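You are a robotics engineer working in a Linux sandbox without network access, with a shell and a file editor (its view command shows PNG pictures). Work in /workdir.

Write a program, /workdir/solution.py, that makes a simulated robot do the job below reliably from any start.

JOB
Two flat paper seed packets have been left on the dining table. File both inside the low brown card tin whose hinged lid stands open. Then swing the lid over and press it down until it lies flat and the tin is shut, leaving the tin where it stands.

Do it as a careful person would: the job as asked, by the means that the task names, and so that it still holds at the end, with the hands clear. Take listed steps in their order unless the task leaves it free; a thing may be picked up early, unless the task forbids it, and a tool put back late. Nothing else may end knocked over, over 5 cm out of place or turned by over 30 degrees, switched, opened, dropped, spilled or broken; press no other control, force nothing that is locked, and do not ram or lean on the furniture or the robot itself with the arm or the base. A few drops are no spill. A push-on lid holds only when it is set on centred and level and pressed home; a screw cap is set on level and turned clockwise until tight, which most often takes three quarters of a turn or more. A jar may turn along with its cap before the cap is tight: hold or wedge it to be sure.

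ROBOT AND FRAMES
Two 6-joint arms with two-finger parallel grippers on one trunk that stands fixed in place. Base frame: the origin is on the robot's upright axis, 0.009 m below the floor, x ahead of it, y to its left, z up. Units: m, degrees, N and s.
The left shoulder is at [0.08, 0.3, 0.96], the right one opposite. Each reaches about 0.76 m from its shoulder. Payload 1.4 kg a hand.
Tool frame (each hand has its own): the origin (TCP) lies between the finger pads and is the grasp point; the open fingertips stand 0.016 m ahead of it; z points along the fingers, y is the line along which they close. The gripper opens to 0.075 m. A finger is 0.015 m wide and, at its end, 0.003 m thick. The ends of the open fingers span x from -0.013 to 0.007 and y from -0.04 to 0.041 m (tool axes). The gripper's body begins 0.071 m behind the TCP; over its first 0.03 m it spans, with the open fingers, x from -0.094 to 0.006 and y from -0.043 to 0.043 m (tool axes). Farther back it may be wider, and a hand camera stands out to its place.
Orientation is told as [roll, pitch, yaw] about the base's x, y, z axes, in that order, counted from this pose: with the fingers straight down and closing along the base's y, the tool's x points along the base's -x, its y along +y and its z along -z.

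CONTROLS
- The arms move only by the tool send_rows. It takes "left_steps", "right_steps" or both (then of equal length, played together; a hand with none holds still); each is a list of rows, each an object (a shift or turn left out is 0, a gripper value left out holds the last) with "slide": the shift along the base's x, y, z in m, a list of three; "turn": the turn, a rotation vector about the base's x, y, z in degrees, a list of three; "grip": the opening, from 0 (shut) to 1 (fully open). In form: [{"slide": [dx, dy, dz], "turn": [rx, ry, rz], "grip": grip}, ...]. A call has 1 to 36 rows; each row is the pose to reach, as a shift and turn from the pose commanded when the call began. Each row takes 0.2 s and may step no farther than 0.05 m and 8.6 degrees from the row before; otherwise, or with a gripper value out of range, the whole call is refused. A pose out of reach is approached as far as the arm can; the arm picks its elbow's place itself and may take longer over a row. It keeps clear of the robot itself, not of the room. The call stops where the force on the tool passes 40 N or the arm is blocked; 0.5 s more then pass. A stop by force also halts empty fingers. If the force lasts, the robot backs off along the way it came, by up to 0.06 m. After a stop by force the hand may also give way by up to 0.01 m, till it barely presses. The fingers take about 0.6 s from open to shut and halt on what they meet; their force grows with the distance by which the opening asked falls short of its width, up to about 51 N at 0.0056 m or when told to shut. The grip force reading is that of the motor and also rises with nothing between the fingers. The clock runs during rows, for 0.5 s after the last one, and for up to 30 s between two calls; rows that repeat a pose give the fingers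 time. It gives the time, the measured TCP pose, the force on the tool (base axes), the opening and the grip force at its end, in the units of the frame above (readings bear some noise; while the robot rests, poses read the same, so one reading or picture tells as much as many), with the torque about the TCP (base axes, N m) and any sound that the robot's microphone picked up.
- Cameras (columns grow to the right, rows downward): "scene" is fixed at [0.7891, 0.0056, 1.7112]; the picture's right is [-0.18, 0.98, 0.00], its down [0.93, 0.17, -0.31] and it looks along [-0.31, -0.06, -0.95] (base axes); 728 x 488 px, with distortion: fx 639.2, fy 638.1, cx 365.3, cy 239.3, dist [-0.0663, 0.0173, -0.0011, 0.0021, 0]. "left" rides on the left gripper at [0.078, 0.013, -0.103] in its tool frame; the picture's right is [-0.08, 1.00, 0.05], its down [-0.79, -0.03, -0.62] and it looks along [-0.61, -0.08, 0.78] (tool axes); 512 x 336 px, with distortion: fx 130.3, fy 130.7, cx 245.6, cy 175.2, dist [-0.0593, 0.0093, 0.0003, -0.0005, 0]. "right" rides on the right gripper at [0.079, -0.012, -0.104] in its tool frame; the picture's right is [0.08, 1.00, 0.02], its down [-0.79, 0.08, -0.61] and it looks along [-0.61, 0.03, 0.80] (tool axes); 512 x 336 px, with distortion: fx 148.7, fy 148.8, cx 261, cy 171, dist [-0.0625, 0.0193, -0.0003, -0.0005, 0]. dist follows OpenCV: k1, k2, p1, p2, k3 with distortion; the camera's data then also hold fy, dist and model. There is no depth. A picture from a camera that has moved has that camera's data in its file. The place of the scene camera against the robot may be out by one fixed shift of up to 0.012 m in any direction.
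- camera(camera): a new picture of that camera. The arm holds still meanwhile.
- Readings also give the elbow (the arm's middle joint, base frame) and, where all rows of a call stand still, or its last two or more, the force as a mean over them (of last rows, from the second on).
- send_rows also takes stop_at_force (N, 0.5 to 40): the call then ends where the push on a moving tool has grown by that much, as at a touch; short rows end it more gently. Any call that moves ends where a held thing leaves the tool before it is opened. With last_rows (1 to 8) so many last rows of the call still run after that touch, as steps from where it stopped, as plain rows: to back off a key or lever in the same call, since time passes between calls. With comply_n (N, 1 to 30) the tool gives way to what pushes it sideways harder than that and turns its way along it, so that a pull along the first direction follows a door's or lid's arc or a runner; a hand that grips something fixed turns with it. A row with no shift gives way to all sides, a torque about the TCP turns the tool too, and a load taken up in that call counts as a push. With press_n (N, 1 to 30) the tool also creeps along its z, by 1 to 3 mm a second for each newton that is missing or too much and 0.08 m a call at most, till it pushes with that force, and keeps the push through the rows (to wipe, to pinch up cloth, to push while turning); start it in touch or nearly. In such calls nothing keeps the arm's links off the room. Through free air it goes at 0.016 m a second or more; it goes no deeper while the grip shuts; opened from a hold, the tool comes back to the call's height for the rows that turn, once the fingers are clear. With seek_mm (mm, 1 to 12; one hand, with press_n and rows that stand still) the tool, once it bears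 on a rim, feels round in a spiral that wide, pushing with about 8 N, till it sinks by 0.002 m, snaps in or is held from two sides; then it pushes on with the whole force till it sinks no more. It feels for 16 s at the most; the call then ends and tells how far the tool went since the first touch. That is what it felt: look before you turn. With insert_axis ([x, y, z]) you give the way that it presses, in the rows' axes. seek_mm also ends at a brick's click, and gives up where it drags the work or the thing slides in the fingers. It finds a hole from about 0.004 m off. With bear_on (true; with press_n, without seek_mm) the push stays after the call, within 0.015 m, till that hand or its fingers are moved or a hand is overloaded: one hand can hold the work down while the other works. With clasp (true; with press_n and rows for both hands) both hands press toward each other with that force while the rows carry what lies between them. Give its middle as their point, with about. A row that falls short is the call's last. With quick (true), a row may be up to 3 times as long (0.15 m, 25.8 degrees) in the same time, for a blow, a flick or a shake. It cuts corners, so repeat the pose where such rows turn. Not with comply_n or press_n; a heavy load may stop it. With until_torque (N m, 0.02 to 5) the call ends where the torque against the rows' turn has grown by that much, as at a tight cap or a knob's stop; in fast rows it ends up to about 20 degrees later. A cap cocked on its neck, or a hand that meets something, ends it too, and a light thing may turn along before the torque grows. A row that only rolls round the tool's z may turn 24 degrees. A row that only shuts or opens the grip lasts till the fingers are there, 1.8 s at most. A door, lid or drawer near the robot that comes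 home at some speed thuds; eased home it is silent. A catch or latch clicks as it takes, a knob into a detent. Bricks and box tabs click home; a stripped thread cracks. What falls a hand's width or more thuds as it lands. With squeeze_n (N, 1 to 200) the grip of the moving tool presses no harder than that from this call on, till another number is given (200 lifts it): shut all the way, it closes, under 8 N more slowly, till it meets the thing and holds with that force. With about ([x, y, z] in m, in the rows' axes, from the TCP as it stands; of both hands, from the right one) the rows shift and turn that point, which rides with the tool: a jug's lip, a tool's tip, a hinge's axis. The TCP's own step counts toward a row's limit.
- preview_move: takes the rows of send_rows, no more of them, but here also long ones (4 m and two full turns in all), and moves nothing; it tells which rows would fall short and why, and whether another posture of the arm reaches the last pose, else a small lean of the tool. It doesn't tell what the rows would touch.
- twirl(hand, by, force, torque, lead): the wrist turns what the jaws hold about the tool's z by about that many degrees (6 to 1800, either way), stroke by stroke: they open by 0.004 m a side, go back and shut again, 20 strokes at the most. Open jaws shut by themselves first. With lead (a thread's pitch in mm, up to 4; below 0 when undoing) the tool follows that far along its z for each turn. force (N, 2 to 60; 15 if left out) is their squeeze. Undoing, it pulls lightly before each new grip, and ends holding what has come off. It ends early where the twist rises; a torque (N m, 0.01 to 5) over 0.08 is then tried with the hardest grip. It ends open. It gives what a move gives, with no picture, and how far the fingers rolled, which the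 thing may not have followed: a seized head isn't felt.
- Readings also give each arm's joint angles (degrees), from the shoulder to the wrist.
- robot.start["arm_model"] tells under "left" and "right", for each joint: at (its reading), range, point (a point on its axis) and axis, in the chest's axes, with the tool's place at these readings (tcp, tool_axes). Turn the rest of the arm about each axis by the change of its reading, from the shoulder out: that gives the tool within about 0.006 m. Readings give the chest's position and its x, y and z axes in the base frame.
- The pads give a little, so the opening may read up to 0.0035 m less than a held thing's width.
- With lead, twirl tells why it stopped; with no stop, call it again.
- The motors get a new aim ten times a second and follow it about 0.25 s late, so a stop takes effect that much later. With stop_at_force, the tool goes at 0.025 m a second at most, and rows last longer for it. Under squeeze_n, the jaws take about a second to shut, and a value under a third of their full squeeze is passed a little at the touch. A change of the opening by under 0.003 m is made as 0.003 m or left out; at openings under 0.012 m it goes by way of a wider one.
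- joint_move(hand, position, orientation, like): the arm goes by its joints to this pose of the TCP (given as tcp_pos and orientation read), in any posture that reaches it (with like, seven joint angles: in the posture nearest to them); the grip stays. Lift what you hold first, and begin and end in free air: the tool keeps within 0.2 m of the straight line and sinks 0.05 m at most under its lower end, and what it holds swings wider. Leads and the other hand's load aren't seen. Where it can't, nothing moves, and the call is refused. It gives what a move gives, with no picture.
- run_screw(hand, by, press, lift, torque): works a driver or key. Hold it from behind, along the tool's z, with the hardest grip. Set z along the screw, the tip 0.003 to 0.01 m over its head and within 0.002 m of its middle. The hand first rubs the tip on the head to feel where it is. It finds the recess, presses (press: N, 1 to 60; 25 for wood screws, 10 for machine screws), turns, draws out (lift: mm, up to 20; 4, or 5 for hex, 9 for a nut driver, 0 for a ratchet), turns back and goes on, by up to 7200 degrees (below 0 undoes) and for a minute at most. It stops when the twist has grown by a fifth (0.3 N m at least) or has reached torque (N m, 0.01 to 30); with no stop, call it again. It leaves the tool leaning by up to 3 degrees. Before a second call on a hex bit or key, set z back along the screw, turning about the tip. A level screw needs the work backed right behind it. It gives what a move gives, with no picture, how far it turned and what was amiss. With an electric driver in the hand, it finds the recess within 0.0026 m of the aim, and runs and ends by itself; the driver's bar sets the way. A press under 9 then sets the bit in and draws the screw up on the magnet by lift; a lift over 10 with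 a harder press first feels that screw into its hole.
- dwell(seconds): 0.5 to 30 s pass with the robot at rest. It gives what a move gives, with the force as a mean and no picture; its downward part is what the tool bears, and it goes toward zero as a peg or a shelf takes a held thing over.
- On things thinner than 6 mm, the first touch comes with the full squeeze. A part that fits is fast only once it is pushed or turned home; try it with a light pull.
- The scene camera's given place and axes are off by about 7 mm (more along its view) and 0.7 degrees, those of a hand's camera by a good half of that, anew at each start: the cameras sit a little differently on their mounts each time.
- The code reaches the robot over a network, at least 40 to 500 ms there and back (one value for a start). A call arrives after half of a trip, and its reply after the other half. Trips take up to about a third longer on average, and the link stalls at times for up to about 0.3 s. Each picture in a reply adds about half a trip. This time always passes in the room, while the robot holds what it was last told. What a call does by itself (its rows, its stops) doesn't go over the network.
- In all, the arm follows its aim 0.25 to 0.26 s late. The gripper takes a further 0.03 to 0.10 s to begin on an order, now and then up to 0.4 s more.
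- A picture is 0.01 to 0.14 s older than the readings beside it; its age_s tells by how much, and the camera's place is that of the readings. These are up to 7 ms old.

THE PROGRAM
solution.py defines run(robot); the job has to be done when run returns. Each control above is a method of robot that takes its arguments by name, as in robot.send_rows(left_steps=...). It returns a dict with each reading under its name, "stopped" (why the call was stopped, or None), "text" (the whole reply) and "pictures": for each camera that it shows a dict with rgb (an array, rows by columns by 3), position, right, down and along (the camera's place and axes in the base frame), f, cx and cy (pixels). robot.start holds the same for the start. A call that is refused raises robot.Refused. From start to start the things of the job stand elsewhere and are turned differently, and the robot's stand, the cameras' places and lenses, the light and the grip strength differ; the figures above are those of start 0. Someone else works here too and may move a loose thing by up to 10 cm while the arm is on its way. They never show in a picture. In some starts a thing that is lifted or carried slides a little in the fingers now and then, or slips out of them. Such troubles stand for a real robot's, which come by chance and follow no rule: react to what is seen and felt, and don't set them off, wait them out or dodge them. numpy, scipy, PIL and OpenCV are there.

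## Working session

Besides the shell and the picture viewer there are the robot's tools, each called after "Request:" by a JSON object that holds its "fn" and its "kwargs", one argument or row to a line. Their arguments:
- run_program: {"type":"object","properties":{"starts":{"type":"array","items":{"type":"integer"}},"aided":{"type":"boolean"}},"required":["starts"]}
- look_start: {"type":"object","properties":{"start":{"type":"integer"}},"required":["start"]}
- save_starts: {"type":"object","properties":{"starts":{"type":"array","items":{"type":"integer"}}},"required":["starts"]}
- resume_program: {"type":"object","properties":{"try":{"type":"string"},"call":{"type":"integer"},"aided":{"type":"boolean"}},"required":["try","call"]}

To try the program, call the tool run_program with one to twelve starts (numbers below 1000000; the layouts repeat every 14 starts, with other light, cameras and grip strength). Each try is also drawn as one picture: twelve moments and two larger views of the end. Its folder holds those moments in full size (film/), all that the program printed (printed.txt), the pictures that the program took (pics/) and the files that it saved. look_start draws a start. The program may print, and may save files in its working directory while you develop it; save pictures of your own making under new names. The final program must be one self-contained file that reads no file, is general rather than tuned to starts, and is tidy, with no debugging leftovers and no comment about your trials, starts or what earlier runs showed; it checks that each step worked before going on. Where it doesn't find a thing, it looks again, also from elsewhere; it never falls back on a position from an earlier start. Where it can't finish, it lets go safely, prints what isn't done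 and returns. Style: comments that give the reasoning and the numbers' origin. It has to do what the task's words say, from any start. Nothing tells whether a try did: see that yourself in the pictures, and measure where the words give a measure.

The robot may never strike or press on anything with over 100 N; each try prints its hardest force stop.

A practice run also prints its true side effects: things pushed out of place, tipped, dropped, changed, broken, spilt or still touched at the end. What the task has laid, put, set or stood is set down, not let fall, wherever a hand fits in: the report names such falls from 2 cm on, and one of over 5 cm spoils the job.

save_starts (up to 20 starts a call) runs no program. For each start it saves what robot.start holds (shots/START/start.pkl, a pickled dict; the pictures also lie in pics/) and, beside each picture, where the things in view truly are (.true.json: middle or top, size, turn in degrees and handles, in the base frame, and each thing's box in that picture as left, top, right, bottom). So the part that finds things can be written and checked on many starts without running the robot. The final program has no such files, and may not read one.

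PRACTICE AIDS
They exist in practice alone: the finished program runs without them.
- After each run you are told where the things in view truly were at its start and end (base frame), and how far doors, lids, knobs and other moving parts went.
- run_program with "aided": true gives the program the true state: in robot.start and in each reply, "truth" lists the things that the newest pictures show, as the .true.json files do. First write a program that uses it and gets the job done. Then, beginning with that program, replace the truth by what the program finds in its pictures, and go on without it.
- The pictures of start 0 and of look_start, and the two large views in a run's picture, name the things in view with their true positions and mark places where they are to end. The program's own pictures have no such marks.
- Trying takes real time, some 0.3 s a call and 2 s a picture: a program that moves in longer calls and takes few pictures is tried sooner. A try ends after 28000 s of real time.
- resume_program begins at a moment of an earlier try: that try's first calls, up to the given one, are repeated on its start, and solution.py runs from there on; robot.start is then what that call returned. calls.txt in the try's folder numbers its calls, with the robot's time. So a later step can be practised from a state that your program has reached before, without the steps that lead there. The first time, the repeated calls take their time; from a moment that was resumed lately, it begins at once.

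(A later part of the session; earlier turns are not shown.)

View /workdir/pics/m0.png

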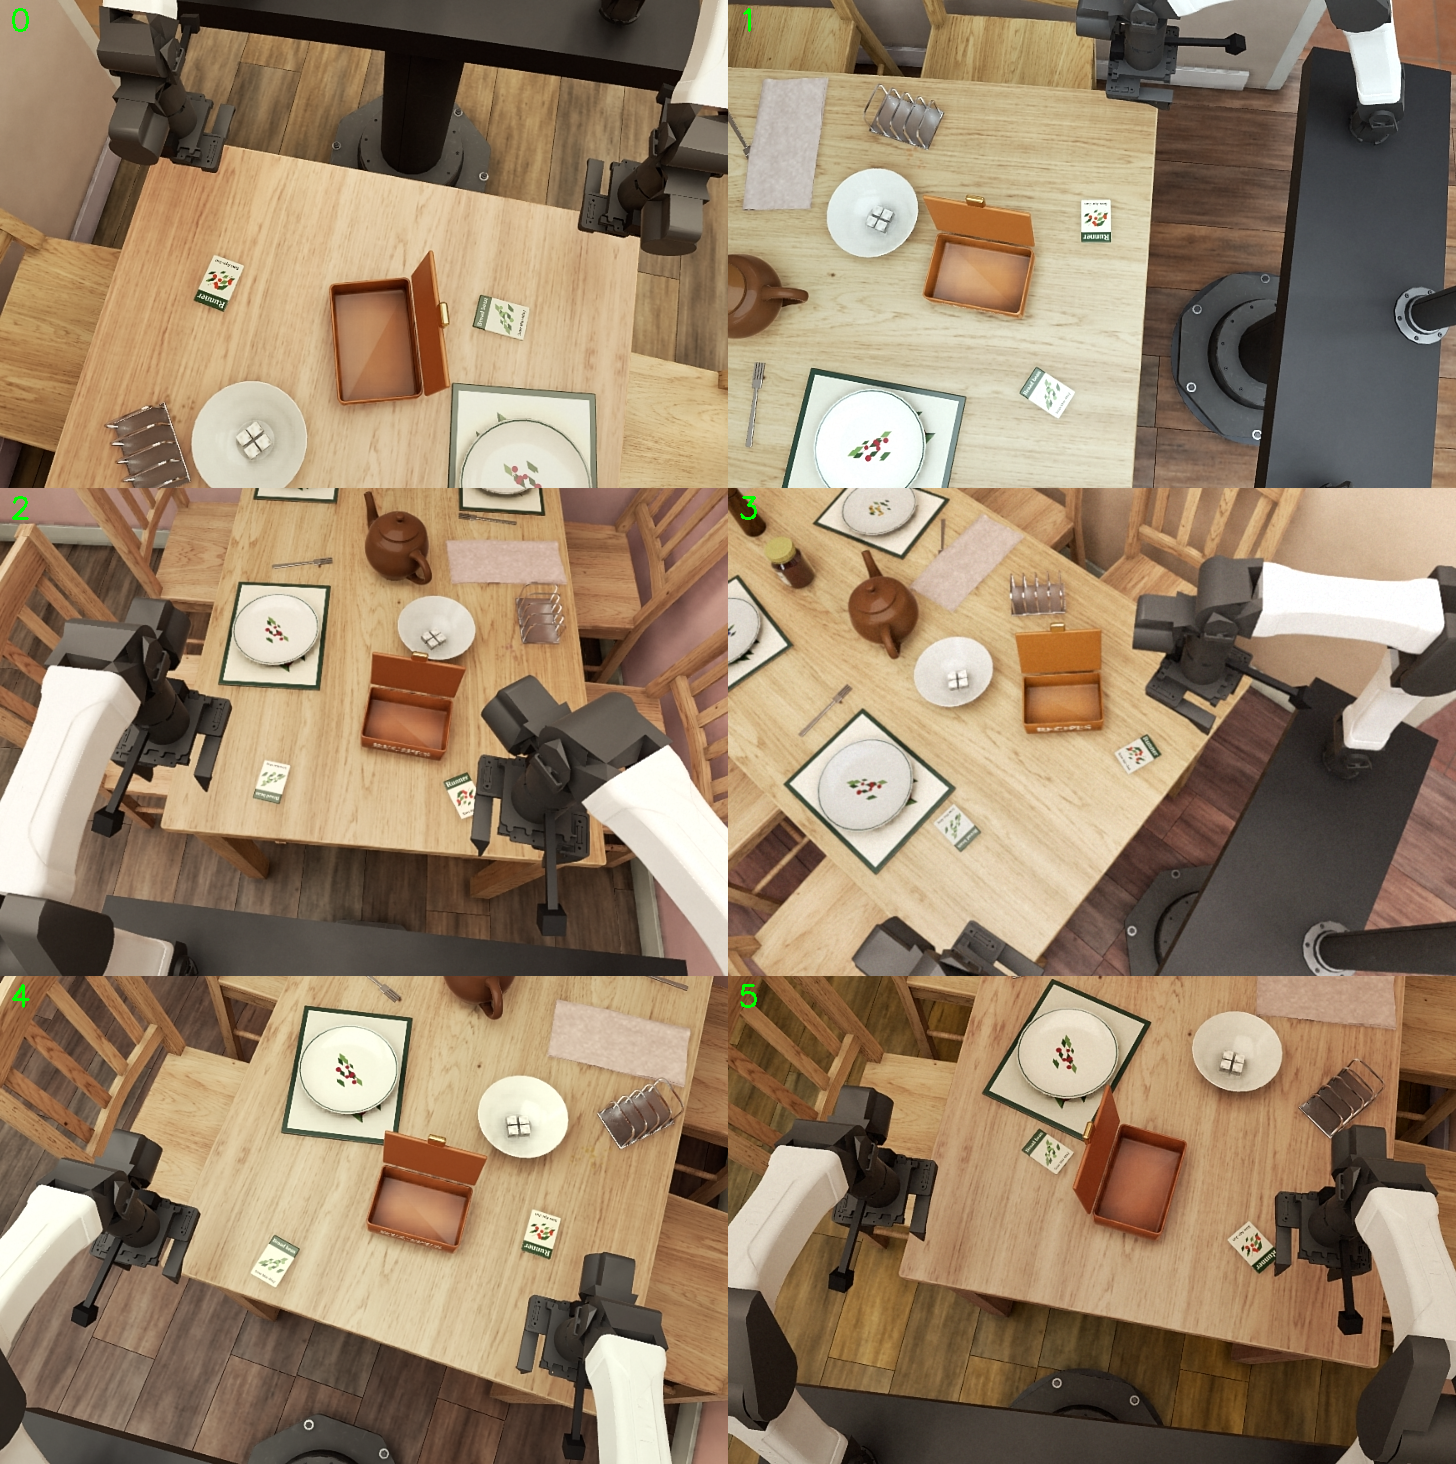

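View /workdir/pics/m1.png

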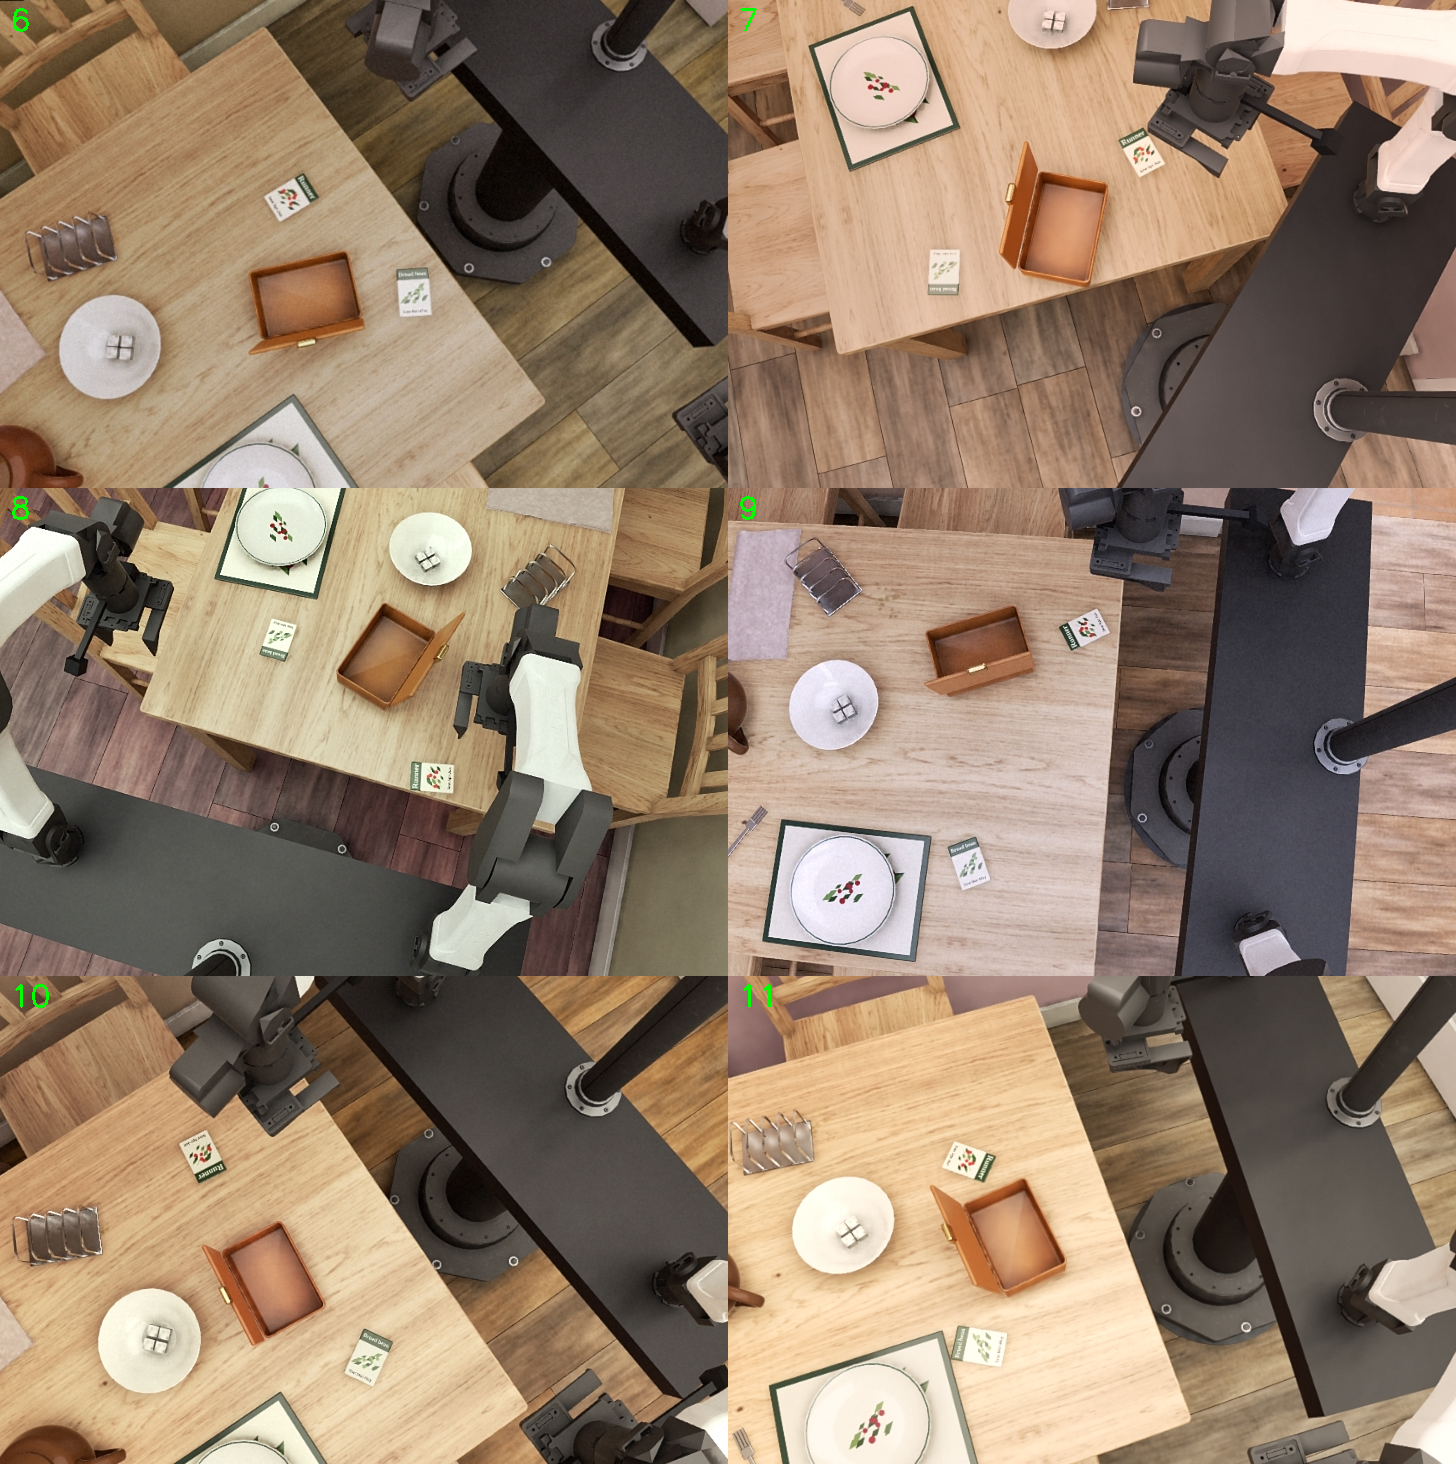

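View /workdir/pics/m2.png

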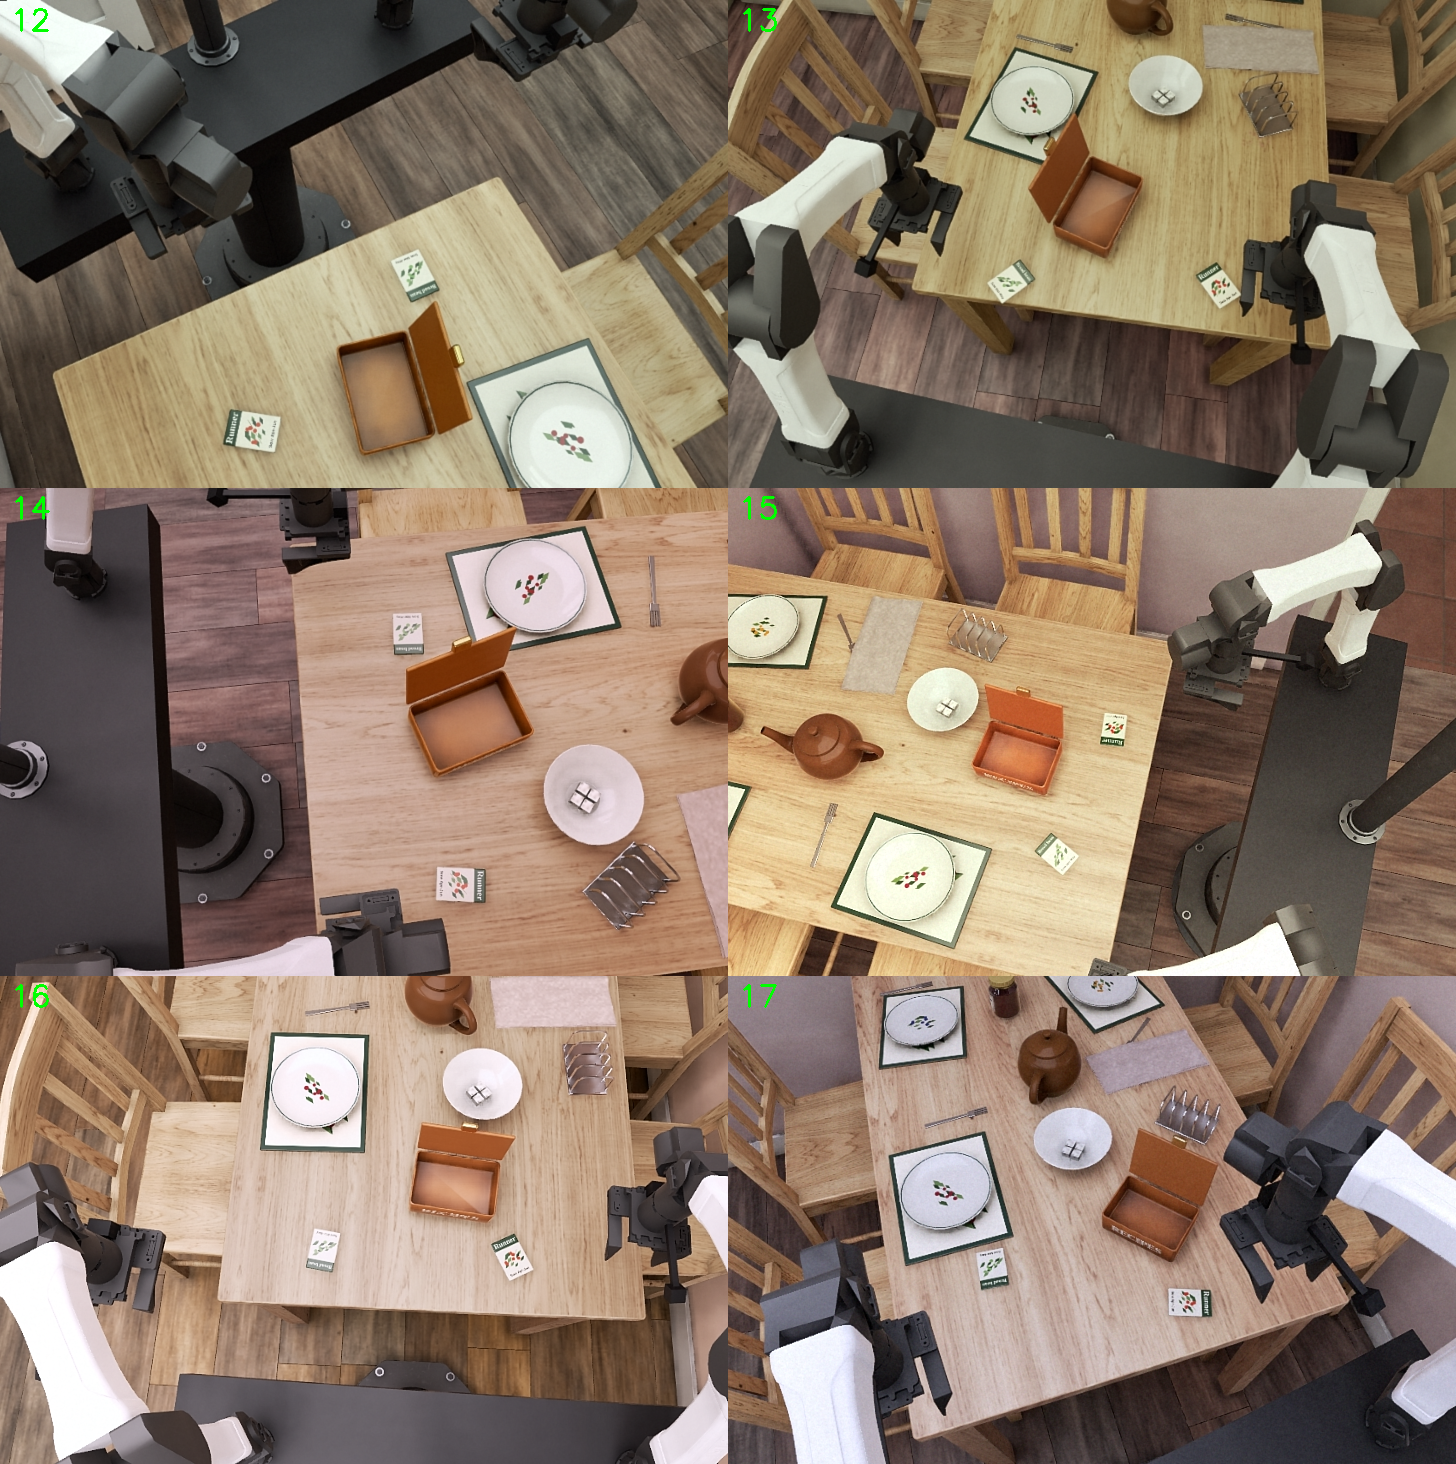

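```bash
cd /workdir; cat > tab.py <<'E'
import json,pickle,sys,numpy as np
for i in map(int,sys.argv[1:]):
    t={x['name']:x for x in json.load(open(f'shots/{i}/pics/000_scene.true.json'))['things']}
    d=pickle.load(open(f'shots/{i}/start.pkl','rb'))
    p=d['pictures']
    print('==',i,'cam',p['scene']['position'],p['scene']['f'],p['scene']['rgb'].shape,'L',p['left']['f'],p['left']['rgb'].shape,'R',p['right']['f'],d['left_tcp_pos'],d['right_tcp_pos'], p['scene'].get('model'),p['left'].get('model'))
    for n,x in t.items():
        if 'packet' in n or n=='recipes tin': print('  ',n[-16:],x['centre'],x['size'],x['yaw'],x['foot_top_z'])
        if 'lid' in n: print('   lid',x['centre'],x['handles'],x['axis'],x['pivot'],x['now'],x['shut_open'])
E
python3 tab.py $(seq 0 19)
```

```text
== 0 cam [0.7891 0.0056 1.7112] 639.2 (488, 728, 3) L 130.3 (336, 512, 3) R 148.7 [0.3979, 0.2984, 0.8852] [0.3952, -0.3031, 0.8841] radial radial
    broad bean seed [0.575, 0.177, 0.761] [0.052, 0.078, 0.005] 174.0 [0.759, 0.764]
   recipes tin [0.646, -0.005, 0.786] [0.171, 0.118, 0.053] 15.0 [0.759, 0.812]
   t of runner seed [0.593, -0.255, 0.761] [0.052, 0.078, 0.005] -101.0 [0.759, 0.764]
   lid [0.628, 0.064, 0.879] [[0.626, 0.075, 0.941]] [-0.97, -0.25, 0.0] [0.631, 0.054, 0.814] 97.4 [0.0, 105.0]
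== 1 cam [0.4177 0.2206 1.8121] 639.2 (488, 728, 3) L 166.3 (336, 512, 3) R 155.4 [0.2501, 0.4814, 1.0254] [0.3977, -0.2992, 0.8839] radial radial
    broad bean seed [0.504, 0.211, 0.745] [0.052, 0.078, 0.005] -112.0 [0.743, 0.748]
   recipes tin [0.65, 0.044, 0.769] [0.164, 0.113, 0.051] -180.0 [0.743, 0.794]
   t of runner seed [0.478, -0.091, 0.745] [0.052, 0.078, 0.005] 11.0 [0.743, 0.748]
   lid [0.65, -0.027, 0.858] [[0.65, -0.04, 0.917]] [1.0, 0.0, 0.0] [0.65, -0.014, 0.796] 100.0 [0.0, 105.0]
== 2 cam [0.1106 0.0584 1.6669] 506.5 (488, 728, 3) L 223.2 (336, 512, 3) R 140.9 [0.3056, 0.3003, 1.0331] [0.2506, -0.1201, 1.0364] radial radial
    broad bean seed [0.403, 0.231, 0.757] [0.052, 0.078, 0.005] 83.0 [0.755, 0.76]
   recipes tin [0.539, -0.009, 0.78] [0.16, 0.11, 0.05] -95.0 [0.755, 0.805]
   t of runner seed [0.414, -0.127, 0.757] [0.052, 0.078, 0.005] -62.0 [0.755, 0.76]
   lid [0.596, -0.014, 0.868] [[0.596, -0.015, 0.927]] [0.09, 1.0, 0.0] [0.595, -0.014, 0.807] 88.5 [0.0, 105.0]
== 3 cam [0.2611 0.1925 1.7429] 541.3 (488, 728, 3) L 143.8 (336, 512, 3) R 150.1 [0.3064, 0.3005, 1.0324] [0.282, -0.1793, 1.033] radial radial
    broad bean seed [0.59, 0.146, 0.76] [0.052, 0.078, 0.005] 79.0 [0.757, 0.762]
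   recipes tin [0.557, -0.163, 0.782] [0.156, 0.107, 0.049] -145.0 [0.757, 0.806]
   t of runner seed [0.381, -0.157, 0.76] [0.052, 0.078, 0.005] 153.0 [0.757, 0.762]
   lid [0.598, -0.221, 0.865] [[0.607, -0.234, 0.92]] [0.82, 0.58, 0.0] [0.589, -0.208, 0.808] 103.9 [0.0, 105.0]
== 4 cam [ 0.3077 -0.0649  1.7694] 609.4 (488, 728, 3) L 152.2 (336, 512, 3) R 148.0 [0.3978, 0.3026, 0.8853] [0.3973, -0.2996, 0.8842] radial radial
    broad bean seed [0.481, 0.156, 0.76] [0.052, 0.078, 0.005] -105.0 [0.758, 0.763]
   recipes tin [0.624, -0.059, 0.783] [0.159, 0.109, 0.05] -91.0 [0.758, 0.808]
   t of runner seed [0.641, -0.273, 0.76] [0.052, 0.078, 0.005] 86.0 [0.758, 0.763]
   lid [0.685, -0.06, 0.87] [[0.69, -0.06, 0.928]] [0.02, 1.0, 0.0] [0.681, -0.06, 0.809] 92.5 [0.0, 105.0]
== 5 cam [ 0.2269 -0.0283  1.7284] 599.1 (488, 728, 3) L 167.4 (336, 512, 3) R 258.8 [0.3932, 0.297, 0.8886] [0.3988, -0.2997, 0.8847] radial radial
    broad bean seed [0.595, 0.11, 0.749] [0.052, 0.078, 0.005] -30.0 [0.746, 0.751]
   recipes tin [0.547, -0.054, 0.773] [0.17, 0.117, 0.053] -11.0 [0.746, 0.8]
   t of runner seed [0.462, -0.256, 0.749] [0.052, 0.078, 0.005] 136.0 [0.746, 0.751]
   lid [0.56, 0.019, 0.865] [[0.563, 0.032, 0.927]] [-0.98, 0.18, 0.0] [0.558, 0.006, 0.801] 100.0 [0.0, 105.0]
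== 6 cam [0.5495 0.1645 1.7651] 632.8 (488, 728, 3) L 137.3 (336, 512, 3) R 141.6 [0.2666, 0.4561, 1.0288] [0.2454, -0.1179, 1.0322] radial radial
    broad bean seed [0.44, 0.093, 0.755] [0.052, 0.078, 0.005] 145.0 [0.753, 0.758]
   recipes tin [0.578, -0.006, 0.778] [0.159, 0.109, 0.05] -26.0 [0.753, 0.802]
   t of runner seed [0.497, -0.156, 0.755] [0.052, 0.078, 0.005] 84.0 [0.753, 0.758]
   lid [0.608, 0.056, 0.863] [[0.614, 0.067, 0.921]] [-0.9, 0.44, 0.0] [0.603, 0.045, 0.804] 100.0 [0.0, 105.0]
== 7 cam [0.2629 0.1654 1.7883] 639.2 (488, 728, 3) L 137.5 (336, 512, 3) R 175.2 [0.2714, 0.4507, 1.0294] [0.2827, -0.1765, 1.0325] radial radial
    broad bean seed [0.583, 0.145, 0.744] [0.052, 0.078, 0.005] 33.0 [0.741, 0.746]
   recipes tin [0.45, -0.022, 0.768] [0.17, 0.117, 0.053] -68.0 [0.741, 0.794]
   t of runner seed [0.418, -0.215, 0.744] [0.052, 0.078, 0.005] -119.0 [0.741, 0.746]
   lid [0.51, 0.003, 0.861] [[0.515, 0.004, 0.924]] [-0.37, 0.93, 0.0] [0.506, 0.001, 0.796] 92.2 [0.0, 105.0]
== 8 cam [ 0.1602 -0.132   1.7219] 544.3 (488, 728, 3) L 133.3 (336, 512, 3) R 191.9 [0.3974, 0.3006, 0.8854] [0.3973, -0.2999, 0.8846] radial radial
    broad bean seed [0.518, 0.097, 0.754] [0.052, 0.078, 0.005] 89.0 [0.751, 0.756]
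   recipes tin [0.529, -0.109, 0.777] [0.166, 0.114, 0.052] 163.0 [0.751, 0.803]
   t of runner seed [0.338, -0.247, 0.754] [0.052, 0.078, 0.005] 11.0 [0.751, 0.756]
   lid [0.506, -0.181, 0.866] [[0.501, -0.197, 0.926]] [0.95, -0.3, 0.0] [0.511, -0.166, 0.805] 103.1 [0.0, 105.0]
== 9 cam [0.3266 0.1901 1.777 ] 604.3 (488, 728, 3) L 170.8 (336, 512, 3) R 153.2 [0.2784, 0.4416, 1.0271] [0.2748, -0.1891, 1.0288] radial radial
    broad bean seed [0.519, 0.262, 0.745] [0.052, 0.078, 0.005] -152.0 [0.742, 0.747]
   recipes tin [0.556, -0.102, 0.768] [0.166, 0.114, 0.052] 25.0 [0.742, 0.794]
   t of runner seed [0.383, -0.174, 0.745] [0.052, 0.078, 0.005] -55.0 [0.742, 0.747]
   lid [0.526, -0.039, 0.858] [[0.522, -0.031, 0.919]] [-0.91, -0.42, 0.0] [0.531, -0.048, 0.796] 97.1 [0.0, 105.0]
== 10 cam [0.4539 0.0166 1.7839] 626.6 (488, 728, 3) L 167.0 (336, 512, 3) R 168.9 [0.3054, 0.2997, 1.0319] [0.3089, -0.2452, 1.0318] radial radial
    broad bean seed [0.483, 0.1, 0.76] [0.052, 0.078, 0.005] 116.0 [0.758, 0.763]
   recipes tin [0.52, -0.089, 0.782] [0.154, 0.106, 0.048] -101.0 [0.758, 0.806]
   t of runner seed [0.489, -0.327, 0.76] [0.052, 0.078, 0.005] -11.0 [0.758, 0.763]
   lid [0.575, -0.099, 0.866] [[0.576, -0.1, 0.923]] [0.19, 0.98, 0.0] [0.574, -0.099, 0.808] 89.1 [0.0, 105.0]
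== 11 cam [0.5008 0.3841 1.7457] 645.6 (488, 728, 3) L 228.8 (336, 512, 3) R 155.8 [0.24, 0.4878, 1.022] [0.2652, -0.0664, 1.023] radial radial
    broad bean seed [0.601, 0.221, 0.749] [0.052, 0.078, 0.005] -112.0 [0.746, 0.751]
   recipes tin [0.513, 0.071, 0.771] [0.157, 0.108, 0.049] -77.0 [0.746, 0.795]
   t of runner seed [0.564, -0.083, 0.749] [0.052, 0.078, 0.005] 56.0 [0.746, 0.751]
   lid [0.582, 0.087, 0.855] [[0.597, 0.09, 0.911]] [-0.23, 0.97, 0.0] [0.568, 0.084, 0.797] 102.9 [0.0, 105.0]
== 12 cam [ 0.6943 -0.1865  1.6888] 621.0 (488, 728, 3) L 138.2 (336, 512, 3) R 143.4 [0.3061, 0.3018, 1.0319] [0.2837, -0.1738, 1.0317] radial radial
    broad bean seed [0.455, 0.085, 0.756] [0.052, 0.078, 0.005] -98.0 [0.753, 0.758]
   recipes tin [0.588, -0.063, 0.778] [0.158, 0.108, 0.049] -18.0 [0.753, 0.803]
   t of runner seed [0.529, -0.255, 0.756] [0.052, 0.078, 0.005] 140.0 [0.753, 0.758]
   lid [0.611, 0.006, 0.862] [[0.616, 0.021, 0.918]] [-0.95, 0.32, 0.0] [0.606, -0.01, 0.805] 103.9 [0.0, 105.0]
== 13 cam [ 0.1432 -0.0598  1.7072] 521.7 (488, 728, 3) L 167.7 (336, 512, 3) R 169.8 [0.397, 0.3001, 0.885] [0.3974, -0.2996, 0.8845] radial radial
    broad bean seed [0.403, 0.154, 0.762] [0.052, 0.078, 0.005] -130.0 [0.76, 0.765]
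   recipes tin [0.579, 0.02, 0.786] [0.171, 0.117, 0.053] -14.0 [0.76, 0.813]
   t of runner seed [0.476, -0.234, 0.762] [0.052, 0.078, 0.005] -46.0 [0.76, 0.765]
   lid [0.598, 0.096, 0.878] [[0.602, 0.112, 0.939]] [-0.97, 0.24, 0.0] [0.594, 0.079, 0.815] 103.6 [0.0, 105.0]
== 14 cam [ 0.4594 -0.2248  1.721 ] 584.6 (488, 728, 3) L 156.3 (336, 512, 3) R 168.3 [0.3979, 0.298, 0.8851] [0.3951, -0.303, 0.8842] radial radial
    broad bean seed [0.575, 0.177, 0.761] [0.052, 0.078, 0.005] 174.0 [0.759, 0.764]
   recipes tin [0.646, -0.005, 0.786] [0.171, 0.118, 0.053] 15.0 [0.759, 0.812]
   t of runner seed [0.593, -0.255, 0.761] [0.052, 0.078, 0.005] -101.0 [0.759, 0.764]
   lid [0.628, 0.064, 0.879] [[0.626, 0.075, 0.941]] [-0.97, -0.25, 0.0] [0.631, 0.054, 0.814] 97.4 [0.0, 105.0]
== 15 cam [0.2997 0.4934 2.058 ] 652.0 (488, 728, 3) L 129.6 (336, 512, 3) R 258.3 [0.2491, 0.4807, 1.0265] [0.2517, -0.1085, 1.0279] radial radial
    broad bean seed [0.504, 0.211, 0.745] [0.052, 0.078, 0.005] -112.0 [0.743, 0.748]
   recipes tin [0.65, 0.044, 0.769] [0.164, 0.113, 0.051] -180.0 [0.743, 0.794]
   t of runner seed [0.478, -0.091, 0.745] [0.052, 0.078, 0.005] 11.0 [0.743, 0.748]
   lid [0.65, -0.027, 0.858] [[0.65, -0.04, 0.917]] [1.0, 0.0, 0.0] [0.65, -0.014, 0.796] 100.0 [0.0, 105.0]
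== 16 cam [0.202  0.1128 1.7849] 554.1 (488, 728, 3) L 146.5 (336, 512, 3) R 163.8 [0.2552, 0.464, 1.0325] [0.3982, -0.2991, 0.8839] radial radial
    broad bean seed [0.403, 0.231, 0.757] [0.052, 0.078, 0.005] 83.0 [0.755, 0.76]
   recipes tin [0.539, -0.009, 0.78] [0.16, 0.11, 0.05] -95.0 [0.755, 0.805]
   t of runner seed [0.414, -0.127, 0.757] [0.052, 0.078, 0.005] -62.0 [0.755, 0.76]
   lid [0.596, -0.014, 0.868] [[0.596, -0.015, 0.927]] [0.09, 1.0, 0.0] [0.595, -0.014, 0.807] 88.5 [0.0, 105.0]
== 17 cam [0.1113 0.1427 1.7069] 559.0 (488, 728, 3) L 187.7 (336, 512, 3) R 223.9 [0.306, 0.2996, 1.0331] [0.2707, -0.1941, 1.0334] radial radial
    broad bean seed [0.59, 0.146, 0.76] [0.052, 0.078, 0.005] 79.0 [0.757, 0.762]
   recipes tin [0.557, -0.163, 0.782] [0.156, 0.107, 0.049] -145.0 [0.757, 0.806]
   t of runner seed [0.381, -0.157, 0.76] [0.052, 0.078, 0.005] 153.0 [0.757, 0.762]
   lid [0.598, -0.221, 0.865] [[0.607, -0.234, 0.92]] [0.82, 0.58, 0.0] [0.589, -0.208, 0.808] 103.9 [0.0, 105.0]
== 18 cam [ 0.3104 -0.1488  1.759 ] 636.8 (488, 728, 3) L 146.8 (336, 512, 3) R 195.1 [0.3981, 0.3026, 0.8858] [0.3975, -0.2994, 0.8842] radial radial
    broad bean seed [0.481, 0.156, 0.76] [0.052, 0.078, 0.005] -105.0 [0.758, 0.763]
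   recipes tin [0.624, -0.059, 0.783] [0.159, 0.109, 0.05] -91.0 [0.758, 0.808]
   t of runner seed [0.641, -0.273, 0.76] [0.052, 0.078, 0.005] 86.0 [0.758, 0.763]
   lid [0.685, -0.06, 0.87] [[0.69, -0.06, 0.928]] [0.02, 1.0, 0.0] [0.681, -0.06, 0.809] 92.5 [0.0, 105.0]
== 19 cam [0.1583 0.0737 1.7018] 639.2 (488, 728, 3) L 138.1 (336, 512, 3) R 171.1 [0.3937, 0.2996, 0.8892] [0.3988, -0.3027, 0.8847] radial radial
    broad bean seed [0.595, 0.11, 0.749] [0.052, 0.078, 0.005] -30.0 [0.746, 0.751]
   recipes tin [0.547, -0.054, 0.773] [0.17, 0.117, 0.053] -11.0 [0.746, 0.8]
   t of runner seed [0.462, -0.256, 0.749] [0.052, 0.078, 0.005] 136.0 [0.746, 0.751]
   lid [0.56, 0.019, 0.865] [[0.563, 0.032, 0.927]] [-0.98, 0.18, 0.0] [0.558, 0.006, 0.801] 100.0 [0.0, 105.0]
```

```bash
cd /workdir; python3 -c "
import cv2,numpy as np,json
out=[]
for i in [0,1,2,3,7,9,12,14,17]:
    im=cv2.imread(f'shots/{i}/pics/000_scene.png')
    t={x['name']:x for x in json.load(open(f'shots/{i}/pics/000_scene.true.json'))['things']}
    a=t['recipes tin']['box'];b=t['recipes tin lid']['box']
    cx=(min(a[0],b[0])+max(a[2],b[2]))/2;cy=(min(a[1],b[1])+max(a[3],b[3]))/2
    c=cv2.getRectSubPix(im,(170,170),(cx,cy))
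    out.append(cv2.resize(c,None,fx=3,fy=3,interpolation=cv2.INTER_CUBIC))
cv2.imwrite('pics/z.png',np.vstack([np.hstack(out[i:i+3]) for i in (0,3,6)]))
"
```

```text
(no output)
```

View /workdir/pics/z.png

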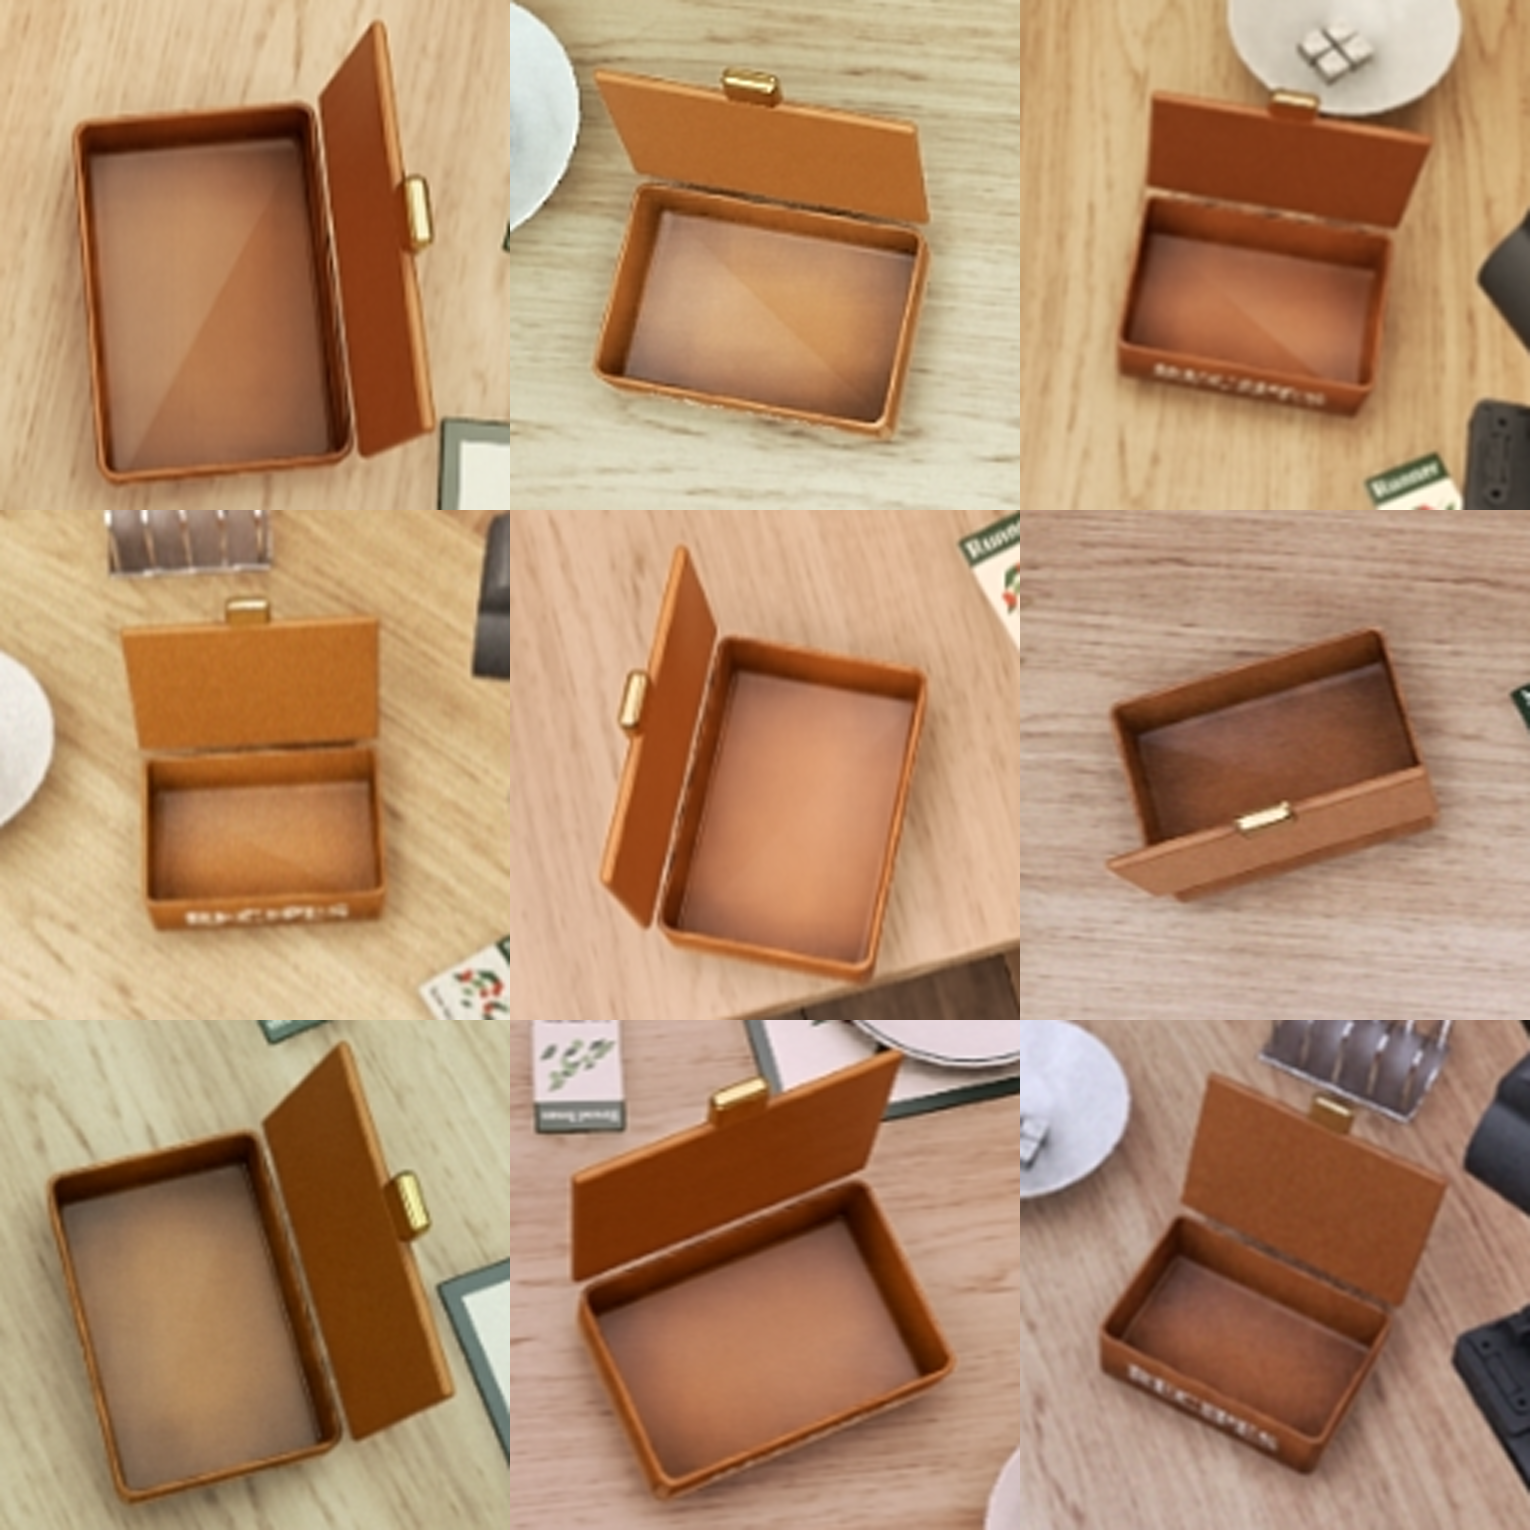

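```bash
cd /workdir; mkdir -p dev; cat > dev/base.py <<'E'
import numpy as np, pickle
from scipy.spatial.transform import Rotation as Rot
DOWN=np.diag([-1.,1,-1])
def ori2R(o): return Rot.from_euler('xyz',o,degrees=True).as_matrix()@DOWN
def R2ori(R): return Rot.from_matrix(R@DOWN).as_euler('xyz',degrees=True)
def rot(v): return Rot.from_rotvec(np.asarray(v,float),degrees=True).as_matrix()
def rv(R): return Rot.from_matrix(R).as_rotvec(degrees=True)
def toolR(yaw,tilt): return rot([0,0,yaw])@rot([0,-tilt,0])@DOWN
LOG=[]
class H:
    def __init__(s,robot,side):
        s.r=robot;s.side=side;s.last=robot.start
        s.p=s.pos.copy();s.R=s.ori.copy()
    @property
    def pos(s): return np.array(s.last[s.side+'_tcp_pos'])
    @property
    def ori(s): return ori2R(s.last[s.side+'_orientation'])
    def go(s,p=None,R=None,grip=None,step=0.03,hold=1,tag='',full=False,**kw):
        p=s.p if p is None else np.array(p,float);R=s.R if R is None else R
        d=p-s.p;w=rv(R@s.R.T)
        n=int(max(1,np.ceil(np.linalg.norm(d)/step),np.ceil(np.linalg.norm(w)/7)))
        rows=[dict(slide=(d*k/n).tolist(),turn=(w*k/n).tolist()) for k in list(range(1,n+1))+[n]*hold]
        if grip is not None:
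            for r in rows:r['grip']=grip
        o=s.r.send_rows(**{s.side+'_steps':rows},**kw)
        s.last=o;s.p=p;s.R=R
        S=s.side
        print(tag,'t',o['time'],'cmd',p.round(4),'err',((s.pos-p)*1000).round(1),'rerr',rv(s.ori@R.T).round(1),'F',o[S+'_force'],'M',o[S+'_moment'],'w',o[S+'_gripper_width'],o[S+'_gripper_force'],o['stopped'],list(o['pictures']))
        if full: print(o['text'],[k for k in o])
        LOG.append((tag,S,p,R,o))
        return o
def snap(robot,c,tag=''):
    o=robot.camera(camera=c);LOG.append(('cam '+tag,c,None,None,o));return o
def dump(): pickle.dump(LOG,open('log.pkl','wb'))
def tr(o): 
    t=o['truth']
    if isinstance(t,dict): t=t['things']
    return {x['name']:x for x in t}
E
cat dev/base.py > solution.py; cat >> solution.py <<'E'
def run(robot):
    try: main(robot)
    finally: dump()
def main(robot):
    print(robot.start['truth'])
    T=tr(robot.start);P=T['packet of runner seed'];c=np.array(P['centre']);z0=P['foot_top_z'][0]
    yaw=(P['yaw']+90+90)%180-90
    h=H(robot,'right')
    h.go(tag='still',full=True)
    print(robot.preview_move(right_steps=[dict(slide=[0.1,0,0]),dict(slide=[0.4,0,0])]))
    R=toolR(yaw,25)
    h.go([c[0]-0.03,c[1],z0+0.12],R,tag='above',full=True)
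    o=snap(robot,'right');print(o['text'],list(o));snap(robot,'scene')
    h.go([c[0]-0.005,c[1],z0+0.06],R,tag='low')
    snap(robot,'right');snap(robot,'scene')
    for z in (0.04,0.03,0.025,0.02,0.015,0.01,0.005,0.0):
        h.go([c[0]-0.005,c[1],z0+z],R,tag=f'z{z}',hold=2)
        if z in (0.03,0.015,0.0): snap(robot,'right')
    snap(robot,'scene')
    h.go([c[0]-0.005,c[1],z0+0.012],R,tag=f'ease',hold=2)
    h.go(grip=0,squeeze_n=5,hold=6,tag='grip',full=True)
    snap(robot,'right')
    h.go(h.p+[0,0,0.06],tag='lift',full=True)
    snap(robot,'right');o=snap(robot,'scene');print(tr(o)['packet of runner seed'])
    h.go(h.p+[0,0,-0.055],tag='down')
    h.go(grip=1,hold=3,tag='open')
    h.go(h.p+[0,0,0.1],tag='lift')
E
```

```text
(no output)
```

Request:
{"fn": "run_program", "kwargs": {
  "starts": [0],
  "aided": true
}}

```text
start 0: the program ran to its end; ended at 29 s after 29 calls; force stops 0; side effects: none; picture: runs/002_start0/film.png
truly, at the start (base frame, m): packet of broad bean seed middle [0.575, 0.177, 0.761], turned 174.0 degrees; recipes tin middle [0.646, -0.005, 0.786], turned 15.0 degrees; packet of runner seed middle [0.593, -0.255, 0.761], turned -101.0 degrees; recipes tin lid middle [0.628, 0.064, 0.879], turned to 97.4 degrees (shut 0.0, open 105.0); tea plate middle [0.81, 0.232, 0.774], turned -175.0 degrees; place mat middle [0.81, 0.232, 0.761], turned -175.0 degrees; sugar lump middle [0.797, -0.15, 0.779], turned -42.0 degrees
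truly, at the end (base frame, m): packet of broad bean seed middle [0.575, 0.177, 0.761], turned 174.0 degrees; recipes tin middle [0.646, -0.005, 0.786], turned 15.0 degrees; packet of runner seed middle [0.556, -0.287, 0.761]; recipes tin lid middle [0.628, 0.064, 0.879], turned to 97.4 degrees (shut 0.0, open 105.0); sugar lump middle [0.797, -0.15, 0.779], turned -42.0 degrees; sugar lump middle [0.81, -0.163, 0.779], turned -42.0 degrees; sugar bowl middle [0.811, -0.149, 0.791], turned -42.0 degrees; sugar lump middle [0.811, -0.135, 0.779], turned -42.0 degrees; sugar lump middle [0.825, -0.148, 0.779], turned -42.0 degrees; toast rack middle [0.853, -0.294, 0.79], turned 33.0 degrees; tea plate middle [0.81, 0.232, 0.774], turned -175.0 degrees; place mat middle [0.81, 0.232, 0.761], turned -175.0 degrees
truly, parts that move: recipes tin lid turns from 0 (shut) to 105 (open) degrees: 97.4 at the start, 97.4 to 97.4 on the way, 97.4 at the end
ion: [0.0001, -0.0002, 0.96]
chest axes: [[1.0, 0.0, 0.0], [0.0, 1.0, 0.0], [0.0, 0.0, 1.0]] ['stopped', 'text', 'time', 'left_tcp_pos', 'left_orientation', 'left_force', 'left_mean force', 'left_moment', 'left_gripper_width', 'left_gripper_force', 'left_joint angles', 'left_elbow', 'right_tcp_pos', 'right_orientation', 'right_force', 'right_mean force', 'right_moment', 'right_gripper_width', 'right_gripper_force', 'right_joint angles', 'right_elbow', "right joints allow a turn about the tool's z of", 'chest position', 'chest axes', 'truth', 'pictures']
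lift t 24.2 cmd [ 0.588 -0.255  0.831] err [-2.9  0.5 -9.1] rerr [-0.1  0.9  0.2] F [0.5, 0.3, -2.7] M [0.04, -0.06, 0.02] w 0.0 39.3 None []
time: 24.2
left_tcp_pos: [0.3979, 0.2981, 0.8852]
left_orientation: [-0.2, -0.2, -0.5]
left_force: [-0.6, 0.5, 0.2]
left_moment: [-0.02, -0.01, -0.02]
left_gripper_width: 0.075
left_gripper_force: 0.0
left_joint angles: [0.3, 26.7, 0.0, 93.2, 59.9, 89.8, -0.2]
left_elbow: [0.1989, 0.299, 1.196]
right_tcp_pos: [0.5851, -0.2545, 0.8219]
right_orientation: [-0.3, -24.1, -10.7]
right_force: [0.5, 0.3, -2.7]
right_moment: [0.04, -0.06, 0.02]
right_gripper_width: 0.0
right_gripper_force: 39.3
right_joint angles: [5.9, 51.8, 0.0, 66.5, 38.6, 97.0, 15.2]
right_elbow: [0.286, -0.277, 1.1229]
right joints allow a turn about the tool's z of: [100.0, -130.0]
chest position: [0.0001, -0.0002, 0.96]
chest axes: [[1.0, 0.0, 0.0], [0.0, 1.0, 0.0], [0.0, 0.0, 1.0]] ['stopped', 'text', 'time', 'left_tcp_pos', 'left_orientation', 'left_force', 'left_moment', 'left_gripper_width', 'left_gripper_force', 'left_joint angles', 'left_elbow', 'right_tcp_pos', 'right_orientation', 'right_force', 'right_moment', 'right_gripper_width', 'right_gripper_force', 'right_joint angles', 'right_elbow', "right joints allow a turn about the tool's z of", 'chest position', 'chest axes', 'truth', 'pictures']
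{'name': 'packet of runner seed', 'centre': [0.556, -0.287, 0.761], 'corners': [[0.586, -0.253, 0.762], [0.512, -0.274, 0.76], [0.527, -0.322, 0.76], [0.601, -0.3, 0.76]], 'top_z': 0.765}
down t 25.6 cmd [ 0.588 -0.255  0.776] err [3.7 1.4 8.4] rerr [ 0.  -0.4  0.1] F [-0.3, 0.0, 1.6] M [0.01, 0.03, 0.08] w 0.0 39.1 None []
open t 27.4 cmd [ 0.588 -0.255  0.776] err [3.7 1.4 8.4] rerr [ 0.  -0.4  0.1] F [0.0, -0.6, 1.5] M [0.02, 0.04, 0.03] w 0.0748 0.0 None []
lift t 29.0 cmd [ 0.588 -0.255  0.876] err [-2.6 -0.4 -8.1] rerr [-0.2  1.1  0.1] F [-8.5, -0.6, -3.0] M [0.04, -0.06, 0.0] w 0.0748 0.0 None []
```

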